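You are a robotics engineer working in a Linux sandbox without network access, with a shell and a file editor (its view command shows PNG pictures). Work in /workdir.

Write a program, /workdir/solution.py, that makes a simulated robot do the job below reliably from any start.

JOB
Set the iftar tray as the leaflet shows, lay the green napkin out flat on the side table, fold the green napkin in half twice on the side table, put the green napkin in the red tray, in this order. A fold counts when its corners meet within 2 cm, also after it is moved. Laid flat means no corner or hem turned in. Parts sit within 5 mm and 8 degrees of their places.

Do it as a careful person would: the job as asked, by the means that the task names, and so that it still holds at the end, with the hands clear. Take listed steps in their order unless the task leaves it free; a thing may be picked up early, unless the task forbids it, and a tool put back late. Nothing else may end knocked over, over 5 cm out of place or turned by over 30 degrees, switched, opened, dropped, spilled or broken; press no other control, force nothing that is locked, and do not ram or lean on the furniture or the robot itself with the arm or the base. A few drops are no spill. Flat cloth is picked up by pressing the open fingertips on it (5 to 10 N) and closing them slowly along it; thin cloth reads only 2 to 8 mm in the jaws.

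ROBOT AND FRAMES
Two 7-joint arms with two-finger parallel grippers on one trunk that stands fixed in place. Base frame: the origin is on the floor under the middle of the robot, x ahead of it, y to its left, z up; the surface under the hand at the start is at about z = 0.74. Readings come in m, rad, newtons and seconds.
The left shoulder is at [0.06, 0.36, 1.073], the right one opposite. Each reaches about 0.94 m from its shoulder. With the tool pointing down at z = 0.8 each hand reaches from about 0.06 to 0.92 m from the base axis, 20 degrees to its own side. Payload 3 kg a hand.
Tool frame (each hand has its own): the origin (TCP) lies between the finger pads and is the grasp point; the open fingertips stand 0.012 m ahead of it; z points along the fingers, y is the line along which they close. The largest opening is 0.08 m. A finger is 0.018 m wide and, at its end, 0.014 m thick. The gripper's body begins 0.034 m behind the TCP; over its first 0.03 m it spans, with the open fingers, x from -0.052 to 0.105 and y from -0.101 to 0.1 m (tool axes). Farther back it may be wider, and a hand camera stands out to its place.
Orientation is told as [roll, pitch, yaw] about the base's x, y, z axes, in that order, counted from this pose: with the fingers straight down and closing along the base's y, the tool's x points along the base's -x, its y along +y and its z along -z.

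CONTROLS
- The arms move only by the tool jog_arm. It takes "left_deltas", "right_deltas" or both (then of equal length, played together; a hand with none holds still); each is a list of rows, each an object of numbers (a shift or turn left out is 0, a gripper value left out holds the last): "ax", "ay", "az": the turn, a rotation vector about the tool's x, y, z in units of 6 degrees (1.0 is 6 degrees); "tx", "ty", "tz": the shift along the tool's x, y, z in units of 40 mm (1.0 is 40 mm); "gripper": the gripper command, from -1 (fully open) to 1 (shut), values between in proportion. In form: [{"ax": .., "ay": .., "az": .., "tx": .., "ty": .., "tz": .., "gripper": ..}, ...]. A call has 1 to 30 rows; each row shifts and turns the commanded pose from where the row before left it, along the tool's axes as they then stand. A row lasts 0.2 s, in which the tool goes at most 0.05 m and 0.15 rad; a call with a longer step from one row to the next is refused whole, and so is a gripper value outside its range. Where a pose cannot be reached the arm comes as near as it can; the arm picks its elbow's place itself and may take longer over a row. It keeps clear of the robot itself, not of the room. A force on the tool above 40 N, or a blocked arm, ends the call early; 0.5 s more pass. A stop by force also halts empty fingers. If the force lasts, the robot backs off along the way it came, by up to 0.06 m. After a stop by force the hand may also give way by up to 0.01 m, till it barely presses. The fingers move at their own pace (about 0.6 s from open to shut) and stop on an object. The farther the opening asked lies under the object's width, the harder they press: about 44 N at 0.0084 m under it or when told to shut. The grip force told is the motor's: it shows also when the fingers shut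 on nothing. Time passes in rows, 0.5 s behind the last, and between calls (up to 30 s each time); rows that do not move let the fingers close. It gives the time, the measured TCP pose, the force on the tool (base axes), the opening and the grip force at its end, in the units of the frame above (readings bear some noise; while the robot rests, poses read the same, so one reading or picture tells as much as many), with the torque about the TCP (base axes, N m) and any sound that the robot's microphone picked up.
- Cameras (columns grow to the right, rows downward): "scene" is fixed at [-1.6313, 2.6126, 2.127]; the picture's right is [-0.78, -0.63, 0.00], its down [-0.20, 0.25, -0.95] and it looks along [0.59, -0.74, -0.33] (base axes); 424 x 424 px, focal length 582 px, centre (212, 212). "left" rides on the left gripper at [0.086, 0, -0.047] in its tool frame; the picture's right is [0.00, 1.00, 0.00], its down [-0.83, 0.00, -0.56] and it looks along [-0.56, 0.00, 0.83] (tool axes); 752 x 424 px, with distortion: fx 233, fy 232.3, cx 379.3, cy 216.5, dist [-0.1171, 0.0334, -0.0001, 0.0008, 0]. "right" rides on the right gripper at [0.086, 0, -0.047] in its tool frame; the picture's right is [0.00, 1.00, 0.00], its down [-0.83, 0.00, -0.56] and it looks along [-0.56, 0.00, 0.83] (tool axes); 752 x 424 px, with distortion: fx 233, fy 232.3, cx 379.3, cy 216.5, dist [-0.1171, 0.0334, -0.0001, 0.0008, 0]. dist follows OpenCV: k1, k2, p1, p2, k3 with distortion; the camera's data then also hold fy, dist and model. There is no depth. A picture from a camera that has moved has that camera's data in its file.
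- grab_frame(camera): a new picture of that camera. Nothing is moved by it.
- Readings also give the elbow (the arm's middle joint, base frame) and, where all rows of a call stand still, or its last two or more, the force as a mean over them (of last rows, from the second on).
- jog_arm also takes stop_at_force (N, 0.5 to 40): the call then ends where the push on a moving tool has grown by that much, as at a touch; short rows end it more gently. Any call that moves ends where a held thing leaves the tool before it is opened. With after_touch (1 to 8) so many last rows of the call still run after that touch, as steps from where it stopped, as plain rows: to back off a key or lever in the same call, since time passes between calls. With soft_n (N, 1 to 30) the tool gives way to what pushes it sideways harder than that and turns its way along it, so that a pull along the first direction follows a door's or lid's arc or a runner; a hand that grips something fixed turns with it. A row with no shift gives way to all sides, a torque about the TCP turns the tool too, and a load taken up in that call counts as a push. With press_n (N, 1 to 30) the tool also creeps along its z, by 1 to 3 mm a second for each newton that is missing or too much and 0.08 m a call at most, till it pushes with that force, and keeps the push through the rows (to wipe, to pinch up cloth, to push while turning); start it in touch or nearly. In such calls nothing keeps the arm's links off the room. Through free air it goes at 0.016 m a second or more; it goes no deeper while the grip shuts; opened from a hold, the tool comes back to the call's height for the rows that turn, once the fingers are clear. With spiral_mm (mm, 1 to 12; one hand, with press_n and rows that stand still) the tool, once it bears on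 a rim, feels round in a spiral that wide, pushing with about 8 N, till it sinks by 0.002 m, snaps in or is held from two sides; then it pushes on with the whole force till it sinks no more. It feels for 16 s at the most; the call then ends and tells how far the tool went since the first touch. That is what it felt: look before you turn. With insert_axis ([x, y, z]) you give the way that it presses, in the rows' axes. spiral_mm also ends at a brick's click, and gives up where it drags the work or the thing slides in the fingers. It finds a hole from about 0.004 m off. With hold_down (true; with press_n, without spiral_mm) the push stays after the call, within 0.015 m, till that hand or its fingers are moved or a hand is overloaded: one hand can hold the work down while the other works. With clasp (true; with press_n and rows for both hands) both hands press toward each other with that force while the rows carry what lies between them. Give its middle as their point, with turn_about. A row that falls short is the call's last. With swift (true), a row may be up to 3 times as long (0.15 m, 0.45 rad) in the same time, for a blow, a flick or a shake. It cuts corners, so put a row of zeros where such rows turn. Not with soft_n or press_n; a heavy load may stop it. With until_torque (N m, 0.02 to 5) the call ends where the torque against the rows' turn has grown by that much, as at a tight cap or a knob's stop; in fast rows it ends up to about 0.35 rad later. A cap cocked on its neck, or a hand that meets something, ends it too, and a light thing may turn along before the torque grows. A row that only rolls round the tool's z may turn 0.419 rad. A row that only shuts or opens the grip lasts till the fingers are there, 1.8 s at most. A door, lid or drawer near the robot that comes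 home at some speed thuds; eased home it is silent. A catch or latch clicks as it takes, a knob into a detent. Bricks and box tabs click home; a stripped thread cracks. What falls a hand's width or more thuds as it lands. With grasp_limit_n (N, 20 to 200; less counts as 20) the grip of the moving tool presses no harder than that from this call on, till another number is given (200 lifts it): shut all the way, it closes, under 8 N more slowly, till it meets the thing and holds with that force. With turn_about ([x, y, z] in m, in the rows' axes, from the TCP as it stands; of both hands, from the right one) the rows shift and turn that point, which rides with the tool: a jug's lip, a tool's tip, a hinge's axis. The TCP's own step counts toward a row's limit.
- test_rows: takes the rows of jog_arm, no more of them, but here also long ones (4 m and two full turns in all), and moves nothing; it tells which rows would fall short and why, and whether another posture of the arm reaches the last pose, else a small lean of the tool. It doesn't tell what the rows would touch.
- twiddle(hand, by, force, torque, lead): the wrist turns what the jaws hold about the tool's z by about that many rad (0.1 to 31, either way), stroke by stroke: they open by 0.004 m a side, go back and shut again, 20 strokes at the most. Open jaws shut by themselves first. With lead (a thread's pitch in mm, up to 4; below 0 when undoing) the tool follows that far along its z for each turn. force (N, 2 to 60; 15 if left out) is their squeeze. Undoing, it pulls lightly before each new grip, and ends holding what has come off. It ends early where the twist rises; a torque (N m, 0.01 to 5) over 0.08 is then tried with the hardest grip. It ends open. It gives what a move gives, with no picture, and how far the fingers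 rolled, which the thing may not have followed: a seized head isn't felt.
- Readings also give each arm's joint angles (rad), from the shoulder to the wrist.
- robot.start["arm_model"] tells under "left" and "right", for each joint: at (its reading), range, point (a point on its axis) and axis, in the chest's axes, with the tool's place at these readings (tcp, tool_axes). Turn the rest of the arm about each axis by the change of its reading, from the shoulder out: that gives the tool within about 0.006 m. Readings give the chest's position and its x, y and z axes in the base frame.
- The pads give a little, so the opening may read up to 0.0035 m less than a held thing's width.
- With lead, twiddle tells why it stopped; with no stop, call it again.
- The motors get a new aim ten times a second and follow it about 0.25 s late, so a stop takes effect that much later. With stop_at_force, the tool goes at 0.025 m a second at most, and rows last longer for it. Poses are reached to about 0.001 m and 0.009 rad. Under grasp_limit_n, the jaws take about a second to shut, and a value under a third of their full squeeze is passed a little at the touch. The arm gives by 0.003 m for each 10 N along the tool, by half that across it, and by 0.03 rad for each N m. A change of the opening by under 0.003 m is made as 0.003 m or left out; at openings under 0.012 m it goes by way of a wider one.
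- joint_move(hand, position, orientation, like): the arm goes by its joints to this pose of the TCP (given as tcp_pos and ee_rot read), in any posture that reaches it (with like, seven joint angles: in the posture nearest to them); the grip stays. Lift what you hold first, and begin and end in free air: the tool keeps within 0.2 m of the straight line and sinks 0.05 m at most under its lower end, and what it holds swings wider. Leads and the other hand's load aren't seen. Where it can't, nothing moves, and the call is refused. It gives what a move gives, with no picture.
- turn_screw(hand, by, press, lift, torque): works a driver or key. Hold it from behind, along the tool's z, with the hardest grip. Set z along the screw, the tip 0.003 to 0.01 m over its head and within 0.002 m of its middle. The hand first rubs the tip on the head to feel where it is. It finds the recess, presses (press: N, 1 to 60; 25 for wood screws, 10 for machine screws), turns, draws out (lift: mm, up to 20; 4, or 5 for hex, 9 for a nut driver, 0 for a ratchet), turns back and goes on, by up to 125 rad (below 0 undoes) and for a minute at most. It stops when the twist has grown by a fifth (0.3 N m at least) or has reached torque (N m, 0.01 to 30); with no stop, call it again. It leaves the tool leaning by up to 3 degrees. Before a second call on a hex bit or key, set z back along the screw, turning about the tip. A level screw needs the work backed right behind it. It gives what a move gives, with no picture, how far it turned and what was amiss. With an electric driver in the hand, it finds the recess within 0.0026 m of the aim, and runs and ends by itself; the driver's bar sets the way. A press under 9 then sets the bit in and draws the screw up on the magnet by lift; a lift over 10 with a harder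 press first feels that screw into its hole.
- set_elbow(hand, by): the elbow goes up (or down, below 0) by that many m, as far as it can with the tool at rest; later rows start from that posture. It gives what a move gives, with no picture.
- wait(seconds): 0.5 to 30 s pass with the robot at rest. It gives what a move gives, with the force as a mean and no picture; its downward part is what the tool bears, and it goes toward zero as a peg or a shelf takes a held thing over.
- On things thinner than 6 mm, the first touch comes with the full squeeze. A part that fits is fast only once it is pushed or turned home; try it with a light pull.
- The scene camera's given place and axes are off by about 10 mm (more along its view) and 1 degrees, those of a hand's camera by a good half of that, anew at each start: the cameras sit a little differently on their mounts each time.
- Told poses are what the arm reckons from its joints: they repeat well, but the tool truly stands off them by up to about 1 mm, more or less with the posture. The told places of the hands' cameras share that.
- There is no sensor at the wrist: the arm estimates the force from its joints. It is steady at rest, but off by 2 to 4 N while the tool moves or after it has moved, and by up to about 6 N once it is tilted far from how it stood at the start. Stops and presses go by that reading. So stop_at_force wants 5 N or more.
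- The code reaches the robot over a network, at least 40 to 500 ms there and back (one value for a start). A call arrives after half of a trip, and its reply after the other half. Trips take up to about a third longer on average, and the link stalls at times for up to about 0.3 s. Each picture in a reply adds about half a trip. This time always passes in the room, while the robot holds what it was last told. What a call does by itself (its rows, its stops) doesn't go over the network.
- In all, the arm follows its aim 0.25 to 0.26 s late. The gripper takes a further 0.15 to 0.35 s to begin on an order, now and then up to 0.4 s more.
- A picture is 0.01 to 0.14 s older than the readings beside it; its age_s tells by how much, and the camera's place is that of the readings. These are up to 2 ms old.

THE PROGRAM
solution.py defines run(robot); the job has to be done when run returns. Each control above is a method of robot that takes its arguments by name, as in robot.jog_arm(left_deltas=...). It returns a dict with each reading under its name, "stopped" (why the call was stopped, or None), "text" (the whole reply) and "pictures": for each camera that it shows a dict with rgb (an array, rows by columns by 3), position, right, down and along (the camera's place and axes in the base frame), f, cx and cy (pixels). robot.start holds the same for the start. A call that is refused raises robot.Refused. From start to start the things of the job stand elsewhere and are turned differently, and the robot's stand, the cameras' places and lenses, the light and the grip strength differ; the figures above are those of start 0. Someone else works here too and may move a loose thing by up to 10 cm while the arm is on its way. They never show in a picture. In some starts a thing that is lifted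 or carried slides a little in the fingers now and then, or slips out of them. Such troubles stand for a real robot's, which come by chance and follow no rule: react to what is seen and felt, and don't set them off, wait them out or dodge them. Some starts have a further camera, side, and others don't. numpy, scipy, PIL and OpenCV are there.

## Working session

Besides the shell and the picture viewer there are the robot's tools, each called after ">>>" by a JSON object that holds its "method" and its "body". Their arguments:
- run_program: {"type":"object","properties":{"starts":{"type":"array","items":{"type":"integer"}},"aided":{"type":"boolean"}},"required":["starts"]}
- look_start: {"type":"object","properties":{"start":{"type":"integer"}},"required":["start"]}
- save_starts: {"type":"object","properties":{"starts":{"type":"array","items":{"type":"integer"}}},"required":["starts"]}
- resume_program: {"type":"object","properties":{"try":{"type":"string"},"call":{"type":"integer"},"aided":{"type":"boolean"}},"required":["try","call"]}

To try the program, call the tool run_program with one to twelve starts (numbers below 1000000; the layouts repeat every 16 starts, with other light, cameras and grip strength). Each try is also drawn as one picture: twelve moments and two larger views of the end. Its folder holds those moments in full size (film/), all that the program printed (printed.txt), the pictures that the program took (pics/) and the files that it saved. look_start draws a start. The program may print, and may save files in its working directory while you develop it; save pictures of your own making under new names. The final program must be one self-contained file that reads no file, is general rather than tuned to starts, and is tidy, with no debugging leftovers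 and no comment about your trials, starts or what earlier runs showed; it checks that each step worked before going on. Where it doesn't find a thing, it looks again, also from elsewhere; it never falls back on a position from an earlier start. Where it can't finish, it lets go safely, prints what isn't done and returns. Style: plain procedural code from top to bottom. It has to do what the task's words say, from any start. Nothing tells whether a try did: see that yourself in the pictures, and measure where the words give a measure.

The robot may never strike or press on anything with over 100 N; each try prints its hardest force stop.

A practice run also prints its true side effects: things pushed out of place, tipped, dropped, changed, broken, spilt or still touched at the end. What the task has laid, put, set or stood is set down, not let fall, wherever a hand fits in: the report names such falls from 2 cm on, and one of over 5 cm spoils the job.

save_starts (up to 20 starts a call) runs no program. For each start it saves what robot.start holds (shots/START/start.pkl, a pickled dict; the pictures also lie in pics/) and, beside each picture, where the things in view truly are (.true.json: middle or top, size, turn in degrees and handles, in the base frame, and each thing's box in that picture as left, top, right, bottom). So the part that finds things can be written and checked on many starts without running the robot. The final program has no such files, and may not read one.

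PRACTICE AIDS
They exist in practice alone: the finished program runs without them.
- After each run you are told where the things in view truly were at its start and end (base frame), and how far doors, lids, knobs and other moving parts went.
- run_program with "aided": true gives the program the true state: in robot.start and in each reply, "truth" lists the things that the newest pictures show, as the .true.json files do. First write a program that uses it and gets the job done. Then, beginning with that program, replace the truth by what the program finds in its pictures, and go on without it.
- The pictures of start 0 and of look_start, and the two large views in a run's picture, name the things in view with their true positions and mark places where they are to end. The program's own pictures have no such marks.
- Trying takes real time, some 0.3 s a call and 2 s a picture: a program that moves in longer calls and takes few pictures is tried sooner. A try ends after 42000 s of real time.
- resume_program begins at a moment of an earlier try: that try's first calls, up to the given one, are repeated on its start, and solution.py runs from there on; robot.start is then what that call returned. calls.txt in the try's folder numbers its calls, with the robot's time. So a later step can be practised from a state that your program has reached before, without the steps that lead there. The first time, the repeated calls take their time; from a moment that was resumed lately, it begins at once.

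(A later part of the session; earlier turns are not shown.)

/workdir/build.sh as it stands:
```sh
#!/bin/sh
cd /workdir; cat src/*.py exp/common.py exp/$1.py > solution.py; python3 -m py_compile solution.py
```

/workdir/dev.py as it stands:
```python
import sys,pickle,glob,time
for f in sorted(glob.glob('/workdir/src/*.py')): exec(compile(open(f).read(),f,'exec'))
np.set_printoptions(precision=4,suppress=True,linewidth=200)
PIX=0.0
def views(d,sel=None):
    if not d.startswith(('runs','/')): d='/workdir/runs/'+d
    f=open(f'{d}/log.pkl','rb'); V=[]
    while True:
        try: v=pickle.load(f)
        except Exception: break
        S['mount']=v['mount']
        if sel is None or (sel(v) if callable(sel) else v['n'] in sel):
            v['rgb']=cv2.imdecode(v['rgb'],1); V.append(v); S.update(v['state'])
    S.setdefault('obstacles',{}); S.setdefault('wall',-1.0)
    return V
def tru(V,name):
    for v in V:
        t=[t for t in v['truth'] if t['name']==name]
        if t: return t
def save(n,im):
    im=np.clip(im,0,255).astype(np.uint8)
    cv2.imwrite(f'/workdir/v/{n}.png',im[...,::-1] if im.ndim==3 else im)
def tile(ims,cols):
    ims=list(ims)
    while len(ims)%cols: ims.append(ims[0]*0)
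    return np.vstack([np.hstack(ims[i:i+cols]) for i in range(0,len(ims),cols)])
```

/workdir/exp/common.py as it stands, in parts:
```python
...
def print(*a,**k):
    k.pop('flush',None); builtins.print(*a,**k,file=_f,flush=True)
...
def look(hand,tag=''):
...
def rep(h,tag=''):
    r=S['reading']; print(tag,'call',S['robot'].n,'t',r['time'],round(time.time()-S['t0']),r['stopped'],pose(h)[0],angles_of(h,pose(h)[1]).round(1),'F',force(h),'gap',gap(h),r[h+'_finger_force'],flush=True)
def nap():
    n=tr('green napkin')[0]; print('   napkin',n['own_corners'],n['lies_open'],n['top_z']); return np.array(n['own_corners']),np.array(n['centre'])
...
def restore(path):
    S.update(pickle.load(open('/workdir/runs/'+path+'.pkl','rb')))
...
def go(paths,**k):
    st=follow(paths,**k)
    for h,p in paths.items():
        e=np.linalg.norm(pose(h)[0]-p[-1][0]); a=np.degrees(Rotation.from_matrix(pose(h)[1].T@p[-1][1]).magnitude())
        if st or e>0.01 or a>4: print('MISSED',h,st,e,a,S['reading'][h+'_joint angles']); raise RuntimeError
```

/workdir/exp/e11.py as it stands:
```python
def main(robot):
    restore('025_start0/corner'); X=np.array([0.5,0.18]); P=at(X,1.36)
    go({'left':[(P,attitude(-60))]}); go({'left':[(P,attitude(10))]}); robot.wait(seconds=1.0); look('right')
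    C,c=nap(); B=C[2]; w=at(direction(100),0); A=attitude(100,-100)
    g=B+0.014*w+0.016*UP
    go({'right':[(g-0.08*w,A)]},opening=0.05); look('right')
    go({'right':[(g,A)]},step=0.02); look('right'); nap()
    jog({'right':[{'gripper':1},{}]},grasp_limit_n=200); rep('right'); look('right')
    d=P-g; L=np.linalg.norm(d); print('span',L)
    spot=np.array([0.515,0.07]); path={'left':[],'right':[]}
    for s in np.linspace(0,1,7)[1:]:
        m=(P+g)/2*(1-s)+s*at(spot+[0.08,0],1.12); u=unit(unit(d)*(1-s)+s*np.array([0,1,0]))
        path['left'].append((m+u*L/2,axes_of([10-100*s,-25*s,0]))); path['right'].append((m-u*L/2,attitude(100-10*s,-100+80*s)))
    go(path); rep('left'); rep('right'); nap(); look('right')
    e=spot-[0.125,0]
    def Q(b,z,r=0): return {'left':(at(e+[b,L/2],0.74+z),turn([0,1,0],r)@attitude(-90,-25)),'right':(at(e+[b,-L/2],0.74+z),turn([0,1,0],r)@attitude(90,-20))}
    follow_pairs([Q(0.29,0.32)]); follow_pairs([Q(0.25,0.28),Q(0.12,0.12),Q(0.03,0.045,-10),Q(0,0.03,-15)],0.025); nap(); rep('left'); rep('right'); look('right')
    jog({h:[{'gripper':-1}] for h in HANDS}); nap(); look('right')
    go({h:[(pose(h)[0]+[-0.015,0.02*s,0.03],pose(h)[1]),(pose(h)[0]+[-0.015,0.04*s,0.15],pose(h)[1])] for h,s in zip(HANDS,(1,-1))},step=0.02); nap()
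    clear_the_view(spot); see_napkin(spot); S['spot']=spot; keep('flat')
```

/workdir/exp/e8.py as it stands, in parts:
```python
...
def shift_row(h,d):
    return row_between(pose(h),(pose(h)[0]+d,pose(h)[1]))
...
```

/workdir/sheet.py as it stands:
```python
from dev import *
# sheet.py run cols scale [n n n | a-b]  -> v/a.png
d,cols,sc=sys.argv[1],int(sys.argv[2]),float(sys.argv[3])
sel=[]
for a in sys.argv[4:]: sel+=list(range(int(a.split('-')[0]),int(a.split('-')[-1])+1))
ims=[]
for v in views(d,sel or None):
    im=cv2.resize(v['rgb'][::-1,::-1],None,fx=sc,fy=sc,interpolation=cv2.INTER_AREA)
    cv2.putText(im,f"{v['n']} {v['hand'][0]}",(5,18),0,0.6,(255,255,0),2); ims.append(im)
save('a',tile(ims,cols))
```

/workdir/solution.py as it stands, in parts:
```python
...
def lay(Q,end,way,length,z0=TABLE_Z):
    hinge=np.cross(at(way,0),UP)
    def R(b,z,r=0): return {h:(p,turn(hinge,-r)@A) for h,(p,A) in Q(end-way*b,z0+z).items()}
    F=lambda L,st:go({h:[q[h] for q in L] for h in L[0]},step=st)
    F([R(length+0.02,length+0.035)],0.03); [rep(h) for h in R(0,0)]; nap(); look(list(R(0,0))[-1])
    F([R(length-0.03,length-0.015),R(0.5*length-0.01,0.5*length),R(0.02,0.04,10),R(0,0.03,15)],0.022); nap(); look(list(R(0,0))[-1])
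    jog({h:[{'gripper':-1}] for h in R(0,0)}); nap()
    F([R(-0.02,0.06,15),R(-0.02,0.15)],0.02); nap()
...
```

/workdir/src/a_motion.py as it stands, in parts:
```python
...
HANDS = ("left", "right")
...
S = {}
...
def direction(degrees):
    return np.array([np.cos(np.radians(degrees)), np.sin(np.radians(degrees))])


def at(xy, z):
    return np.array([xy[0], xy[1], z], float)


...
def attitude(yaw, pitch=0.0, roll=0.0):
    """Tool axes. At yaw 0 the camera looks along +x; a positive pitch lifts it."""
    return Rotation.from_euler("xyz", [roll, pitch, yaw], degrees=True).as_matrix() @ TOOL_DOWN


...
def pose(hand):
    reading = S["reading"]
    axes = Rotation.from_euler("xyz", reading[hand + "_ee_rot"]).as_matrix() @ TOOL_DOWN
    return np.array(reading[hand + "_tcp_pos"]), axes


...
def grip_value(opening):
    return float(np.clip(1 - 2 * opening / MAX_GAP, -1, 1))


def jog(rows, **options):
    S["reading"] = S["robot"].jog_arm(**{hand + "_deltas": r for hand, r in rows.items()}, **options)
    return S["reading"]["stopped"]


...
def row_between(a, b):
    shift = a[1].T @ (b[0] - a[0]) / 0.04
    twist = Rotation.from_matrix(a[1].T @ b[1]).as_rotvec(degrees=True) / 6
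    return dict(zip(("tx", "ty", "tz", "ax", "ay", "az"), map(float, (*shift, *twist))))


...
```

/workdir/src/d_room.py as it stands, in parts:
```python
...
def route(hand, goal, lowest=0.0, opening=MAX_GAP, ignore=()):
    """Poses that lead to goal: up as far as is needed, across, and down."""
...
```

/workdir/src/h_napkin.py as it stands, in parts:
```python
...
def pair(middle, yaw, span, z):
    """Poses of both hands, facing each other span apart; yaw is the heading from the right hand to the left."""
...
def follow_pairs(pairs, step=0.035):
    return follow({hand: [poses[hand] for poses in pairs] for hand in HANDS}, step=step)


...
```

>>> {"method": "resume_program", "body": {"try": "026_start0", "call": 64, "aided": true}}

```text
start 0: the program ran to its end; ended at 213 s after 39 calls; force stops 0; side effects: none; picture: runs/027_start0/film.png
truly, at the start (base frame, m): red tray middle [0.552, -0.247, 0.748], turned -87.0 degrees; steel coaster middle [0.555, -0.552, 0.758], turned -90.0 degrees; tea glass middle [0.762, -0.505, 0.766], turned -89.0 degrees; glass cover middle [0.661, -0.447, 0.766], turned -91.0 degrees; date bowl middle [0.495, -0.474, 0.762], turned -90.0 degrees; date middle [0.35, -0.45, 0.749], turned 60.0 degrees; date middle [0.393, -0.556, 0.759], turned -13.0 degrees; date middle [0.491, -0.623, 0.749], turned 180.0 degrees; green napkin middle [0.619, 0.002, 0.754], its own corners [[0.577, -0.013, 0.741], [0.538, 0.052, 0.742], [0.603, 0.085, 0.746], [0.677, -0.109, 0.741]], 32% lying open; side table top [0.725, -0.265, 0.74], turned -90.0 degrees; red tray top [0.498, -0.249, 0.744], turned -87.0 degrees; wooden board middle [0.53, -0.51, 0.745], turned -90.0 degrees; iftar tray leaflet middle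 [0.872, -0.259, 0.873], turned -86.0 degrees
truly, at the end (base frame, m): red tray middle [0.552, -0.247, 0.748], turned -87.0 degrees; steel coaster middle [0.555, -0.552, 0.758], turned -90.0 degrees; tea glass middle [0.762, -0.505, 0.766], turned -89.0 degrees; glass cover middle [0.661, -0.447, 0.766], turned -91.0 degrees; date bowl middle [0.495, -0.474, 0.762], turned -90.0 degrees; date middle [0.35, -0.45, 0.749], turned 60.0 degrees; green napkin middle [0.507, 0.056, 0.748], its own corners [[0.589, 0.003, 0.741], [0.544, -0.022, 0.741], [0.576, -0.03, 0.741], [0.59, 0.0, 0.742]], 26% lying open; side table top [0.725, -0.265, 0.74], turned -90.0 degrees; red tray top [0.498, -0.249, 0.744], turned -87.0 degrees; wooden board middle [0.53, -0.51, 0.745], turned -90.0 degrees; layer cake middle [0.685, 0.154, 0.525], turned -86.0 degrees; iftar tray leaflet middle [0.872, -0.259, 0.873], turned -86.0 degrees; layer cake middle [0.755, 0.154, 0.525], turned -95.0 degrees; platter middle [0.755, 0.12, 0.516], turned -90.0 degrees
```

```bash
cd /workdir; grep -v '\[pic' runs/027_start0/log.txt | cut -c1-150; python3 sheet.py 027_start0 3 0.6
```

```text
   napkin [[0.646, 0.232, 0.741], [0.342, 0.226, 0.741], [0.349, -0.072, 0.741], [0.654, -0.071, 0.741]] 0.99 0.744
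pinch call 6 t 148.3: {..} -> True
    call 6 t 148.3 74 None [0.4945 0.1989 0.7751] [-88.9  -0.2   0.2] F [ 0.1  0.2 -1.4] gap 0.002 44.1
    call 6 t 148.3 74 None [ 0.501 -0.042  0.774] [91.3  0.  -0.1] F [-0.8  1.2 -1.1] gap 0.002 44.2
 call 8 t 153.0 119 None [0.3447 0.0897 0.9241] [-45.2   0.1  -0.5] F [ 0.1 -0.2 -0.4] gap 0.002 43.6
 call 8 t 153.0 119 None [ 0.515  -0.0798  0.9248] [134.9   0.2   0.2] F [0.3 0.2 0.9] gap 0.002 43.6
   napkin [[0.33, 0.117, 0.775], [0.322, 0.109, 0.773], [0.531, -0.108, 0.773], [0.543, -0.095, 0.774]] 0.08 0.926
   napkin [[0.353, 0.142, 0.741], [0.346, 0.136, 0.741], [0.557, -0.078, 0.741], [0.567, -0.07, 0.741]] 0.48 0.773
   napkin [[0.353, 0.142, 0.741], [0.346, 0.136, 0.741], [0.557, -0.078, 0.741], [0.567, -0.07, 0.741]] 0.51 0.757
   napkin [[0.353, 0.142, 0.741], [0.346, 0.136, 0.741], [0.557, -0.078, 0.741], [0.567, -0.07, 0.741]] 0.51 0.757
see_napkin call 16 t 168.6: [0.515 0.07 ] -> {..}
   area 0.468 True [  0.5064   0.0834 -45.6437] [0.3055 0.1444] [0.0028 0.0031 0.0064 0.0077] hems [(303, 134), (289, -46), (140, 40), (139, -134)]
   napkin [[0.353, 0.142, 0.741], [0.346, 0.136, 0.741], [0.557, -0.078, 0.741], [0.567, -0.07, 0.741]] 0.51 0.757
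KEPT fold1 at call 16
pinch call 20 t 180.8: {..} -> True
    call 20 t 180.8 296 None [0.5429 0.1213 0.7739] [-135.4  -11.2   11.4] F [-0.3 -0.6 -0.1] gap 0.0016 44.7
   napkin [[0.376, 0.152, 0.741], [0.372, 0.147, 0.741], [0.56, -0.053, 0.742], [0.57, -0.05, 0.741]] 0.43 0.802
 call 26 t 189.3 386 None [0.4687 0.0466 0.7617] [ 44.2  11.3 -11.3] F [0.6 0.6 2.3] gap 0.0027 44.2
 call 29 t 194.2 448 None [0.6255 0.1025 0.9247] [-90.1 -15.9   0.2] F [-0.3  0.3 -0.1] gap 0.0016 43.8
 call 29 t 194.2 448 None [ 0.6248 -0.0013  0.9245] [90.2 15.9  0.2] F [ 1.1 -0.4  0.6] gap 0.0027 44.0
   napkin [[0.637, 0.006, 0.771], [0.634, -0.003, 0.789], [0.653, -0.018, 0.794], [0.641, 0.002, 0.772]] 0.1 0.938
   napkin [[0.589, 0.003, 0.741], [0.544, -0.022, 0.741], [0.575, -0.03, 0.741], [0.589, 0.0, 0.742]] 0.25 0.783
   napkin [[0.589, 0.003, 0.741], [0.544, -0.022, 0.741], [0.576, -0.03, 0.741], [0.59, 0.0, 0.742]] 0.26 0.779
   napkin [[0.589, 0.003, 0.741], [0.544, -0.022, 0.741], [0.576, -0.03, 0.741], [0.59, 0.0, 0.742]] 0.26 0.779
see_napkin call 37 t 208.0: [0.515 0.07 ] -> {..}
   area 0.235 True [ 0.5142  0.0539 -0.4897] [0.1604 0.1549] [0.002  0.0173 0.0107 0.0202] hems [(129, 86), (128, 0), (106, -86), (77, 180), (69, -173
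   napkin [[0.589, 0.003, 0.741], [0.544, -0.022, 0.741], [0.576, -0.03, 0.741], [0.59, 0.0, 0.742]] 0.26 0.779
KEPT fold2 at call 37
```

View /workdir/v/a.png

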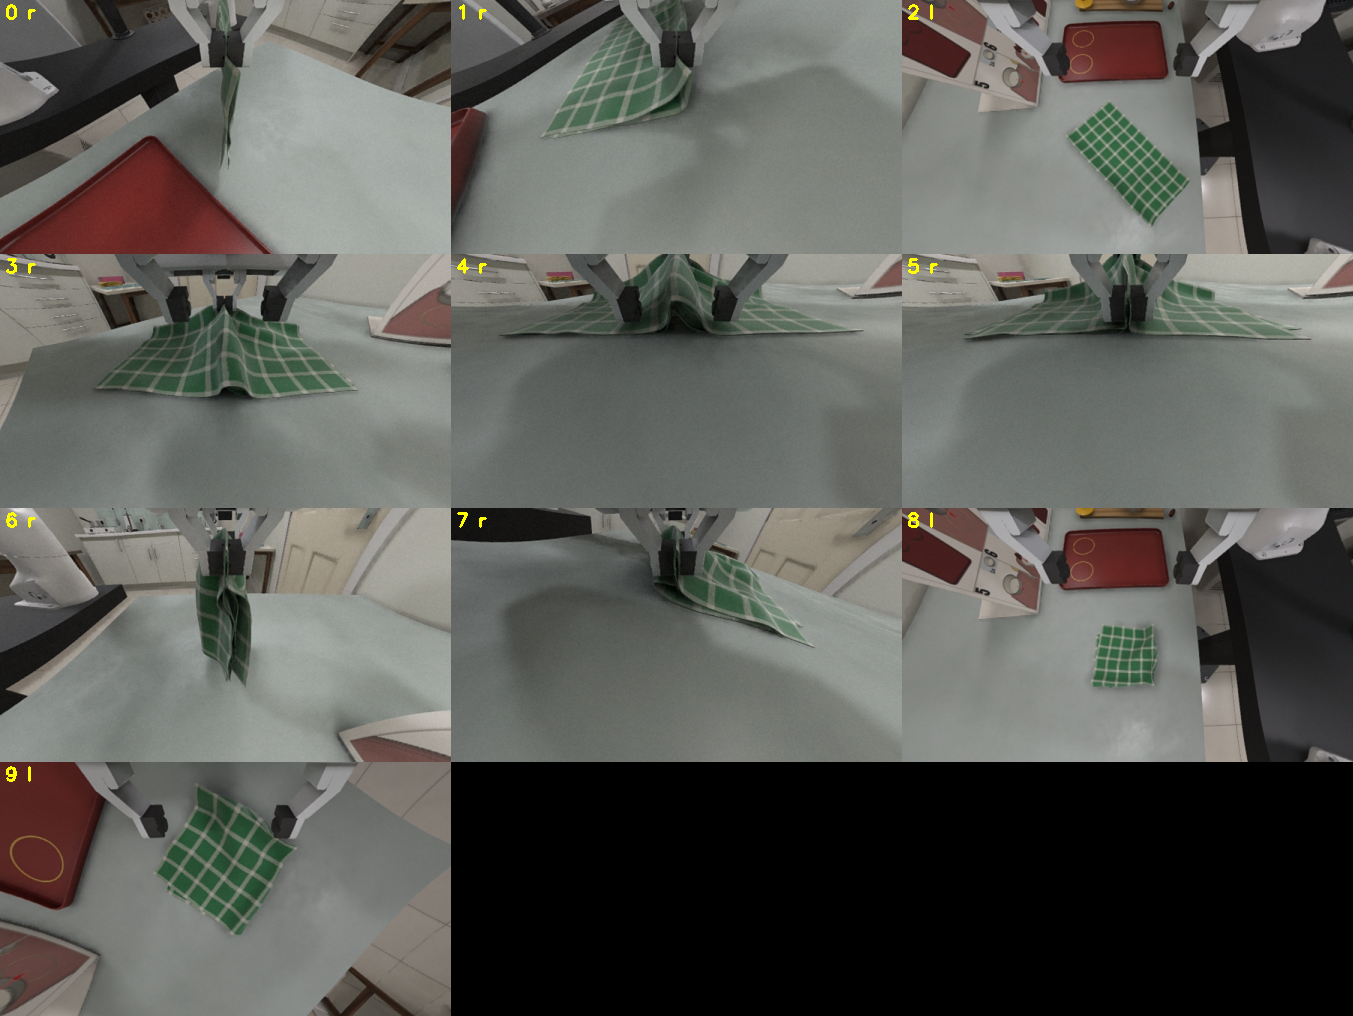

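```bash
cd /workdir
python3 - <<'E'
s=open('/workdir/exp/e12.py').read()
open('/workdir/exp/common.py','a').write(s[:s.index('def main')]+'''def shift_row(h,d): return row_between(pose(h),(pose(h)[0]+d,pose(h)[1]))
''')
E
cat > exp/e12.py <<'E'
def main(robot):
    restore('027_start0/fold1'); spot=S['spot']; m=np.array([0.5064,0.0834]); yl=134.4; yaw=44.4
    def W(span,z): return {h:(at(m+s*direction(yl)*span/2,z),attitude(yl-90-90*s,-24)) for h,s in zip(HANDS,(1,-1))}
    for h,g in W(0.16,0.81).items(): go({h:route(h,g,0.86)},opening=0.08)
    follow_pairs([W(0.16,0.768),W(0.16,0.76)],0.015)
    print(jog({h:[{}]*4+[shift_row(h,at(-s*direction(yl)*0.007,0))]*5 for h,s in zip(HANDS,(1,-1))},press_n=5)); rep('left'); rep('right'); nap(); look('right')
    follow_pairs([W(0.1,0.78),W(0.2,0.87)],0.02); nap()
    P=lambda z,s=0.105:pair(m,yaw,s,z)
    follow_pairs([pair(m,90,0.2,0.87),P(0.85)]); jog({h:[{'gripper':grip_value(0.06)}] for h in HANDS}); look('right'); look('left')
    follow_pairs([P(0.764)],0.015); look('right')
    jog({h:[{'gripper':grip_value(0.03)},{'gripper':1},{}] for h in HANDS}); look('right'); look('left'); nap()
    follow_pairs([P(0.82),P(0.92)],0.025)
    lay(lambda e,z:pair(e,90,0.105,z),spot+[-0.06,-0.0],np.array([-1.,0]),0.15); look('right')
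E
./build.sh e12
```

```text
(no output)
```

>>> {"method": "resume_program", "body": {"try": "027_start0", "call": 80, "aided": true}}

```text
start 0: the program ran to its end; ended at 208 s after 23 calls; force stops 0; side effects: none; picture: runs/028_start0/film.png
truly, at the start (base frame, m): red tray middle [0.552, -0.247, 0.748], turned -87.0 degrees; steel coaster middle [0.555, -0.552, 0.758], turned -90.0 degrees; tea glass middle [0.762, -0.505, 0.766], turned -89.0 degrees; glass cover middle [0.661, -0.447, 0.766], turned -91.0 degrees; date bowl middle [0.495, -0.474, 0.762], turned -90.0 degrees; date middle [0.35, -0.45, 0.749], turned 60.0 degrees; date middle [0.393, -0.556, 0.759], turned -13.0 degrees; date middle [0.491, -0.623, 0.749], turned 180.0 degrees; green napkin middle [0.619, 0.002, 0.754], its own corners [[0.577, -0.013, 0.741], [0.538, 0.052, 0.742], [0.603, 0.085, 0.746], [0.677, -0.109, 0.741]], 32% lying open; side table top [0.725, -0.265, 0.74], turned -90.0 degrees; red tray top [0.498, -0.249, 0.744], turned -87.0 degrees; wooden board middle [0.53, -0.51, 0.745], turned -90.0 degrees; iftar tray leaflet middle [0.872, -0.259, 0.873], turned -86.0 degrees
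truly, at the end (base frame, m): red tray middle [0.552, -0.247, 0.748], turned -87.0 degrees; steel coaster middle [0.555, -0.552, 0.758], turned -90.0 degrees; tea glass middle [0.762, -0.505, 0.766], turned -89.0 degrees; glass cover middle [0.661, -0.447, 0.766], turned -91.0 degrees; date bowl middle [0.495, -0.474, 0.762], turned -90.0 degrees; date middle [0.393, -0.556, 0.759], turned -13.0 degrees; green napkin middle [0.537, 0.106, 0.749], its own corners [[0.517, 0.168, 0.741], [0.588, 0.021, 0.741], [0.561, -0.006, 0.741], [0.632, 0.101, 0.742]], 31% lying open; layer cake middle [0.685, 0.154, 0.525], turned -86.0 degrees
```

```bash
cd /workdir; grep -v '\[pic' runs/028_start0/log.txt | cut -c1-150; python3 sheet.py 028_start0 3 0.6
```

```text
None
 call 4 t 180.4 46 None [0.4752 0.1156 0.7581] [-45.3 -17.  -16.8] F [-0.3  0.1  0.3] gap 0.08 0.1
 call 4 t 180.4 46 None [0.5377 0.0514 0.758 ] [134.3  17.1  16.9] F [1.7 0.4 0.5] gap 0.08 0.1
   napkin [[0.357, 0.133, 0.741], [0.351, 0.126, 0.741], [0.54, -0.056, 0.741], [0.549, -0.048, 0.741]] 0.43 0.766
   napkin [[0.356, 0.133, 0.741], [0.349, 0.126, 0.742], [0.539, -0.056, 0.741], [0.549, -0.048, 0.741]] 0.44 0.772
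   napkin [[0.358, 0.14, 0.741], [0.357, 0.127, 0.741], [0.524, -0.045, 0.741], [0.556, -0.04, 0.741]] 0.44 0.763
 call 17 t 199.8 185 None [0.6251 0.1221 0.9251] [-90.1 -16.1  -0.2] F [-0.3  0.2 -0.7] gap 0.0016 43.9
 call 17 t 199.8 185 None [0.6254 0.0179 0.9257] [90.3 15.9 -0.2] F [ 1.8  0.7 -0.4] gap 0.002 43.6
   napkin [[0.537, 0.161, 0.741], [0.598, 0.021, 0.741], [0.641, 0.009, 0.799], [0.664, 0.112, 0.741]] 0.15 0.921
   napkin [[0.517, 0.168, 0.741], [0.588, 0.021, 0.741], [0.561, -0.006, 0.741], [0.633, 0.102, 0.744]] 0.3 0.777
   napkin [[0.517, 0.168, 0.741], [0.588, 0.021, 0.741], [0.561, -0.006, 0.741], [0.632, 0.101, 0.742]] 0.31 0.777
   napkin [[0.517, 0.168, 0.741], [0.588, 0.021, 0.741], [0.561, -0.006, 0.741], [0.632, 0.101, 0.742]] 0.31 0.777
```

View /workdir/v/a.png

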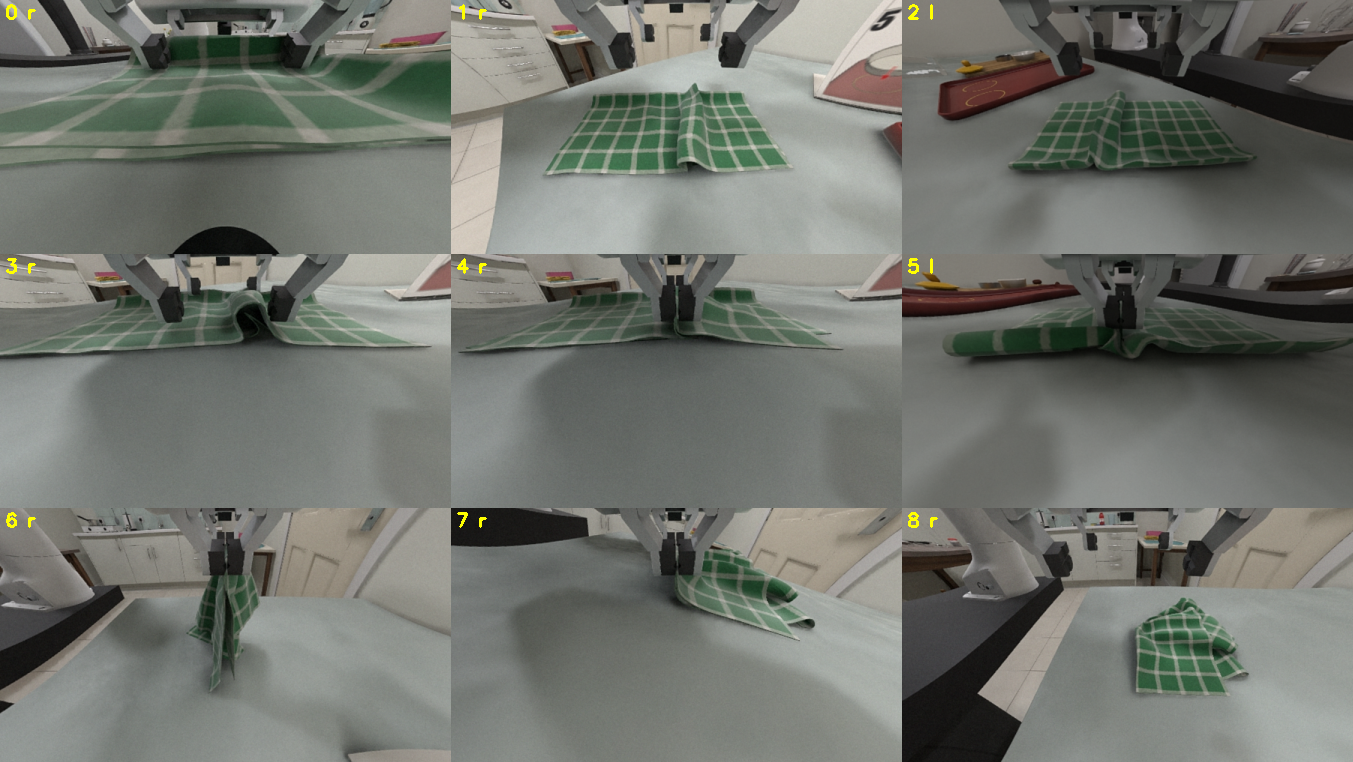

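```bash
cd /workdir && ls && ls src exp && wc -l src/*.py exp/*.py && cat build.sh
```

```text
__pycache__
ba.py
build.sh
crop.py
dev.py
exp
kin.py
mont.py
naps.py
pics
runs
sheet.py
shots
solution.py
src
start0
t2.py
t3.py
t4.py
t5.py
t6.py
t7.py
t8.py
tab.py
v
exp:
common.py
e1.py
e10.py
e11.py
e12.py
e2.py
e3.py
e4.py
e5.py
e6.py
e7.py
e8.py
e9.py

src:
a_motion.py
b_camera.py
c_tray.py
d_room.py
e_parts.py
h_napkin.py
i_air.py
  140 src/a_motion.py
   91 src/b_camera.py
  118 src/c_tray.py
  176 src/d_room.py
  242 src/e_parts.py
  264 src/h_napkin.py
   37 src/i_air.py
   99 exp/common.py
    9 exp/e1.py
   41 exp/e10.py
   20 exp/e11.py
   13 exp/e12.py
   21 exp/e2.py
   18 exp/e3.py
   69 exp/e4.py
   66 exp/e5.py
   10 exp/e6.py
   14 exp/e7.py
   24 exp/e8.py
   12 exp/e9.py
 1484 total
#!/bin/sh
cd /workdir; cat src/*.py exp/common.py exp/$1.py > solution.py; python3 -m py_compile solution.py
```

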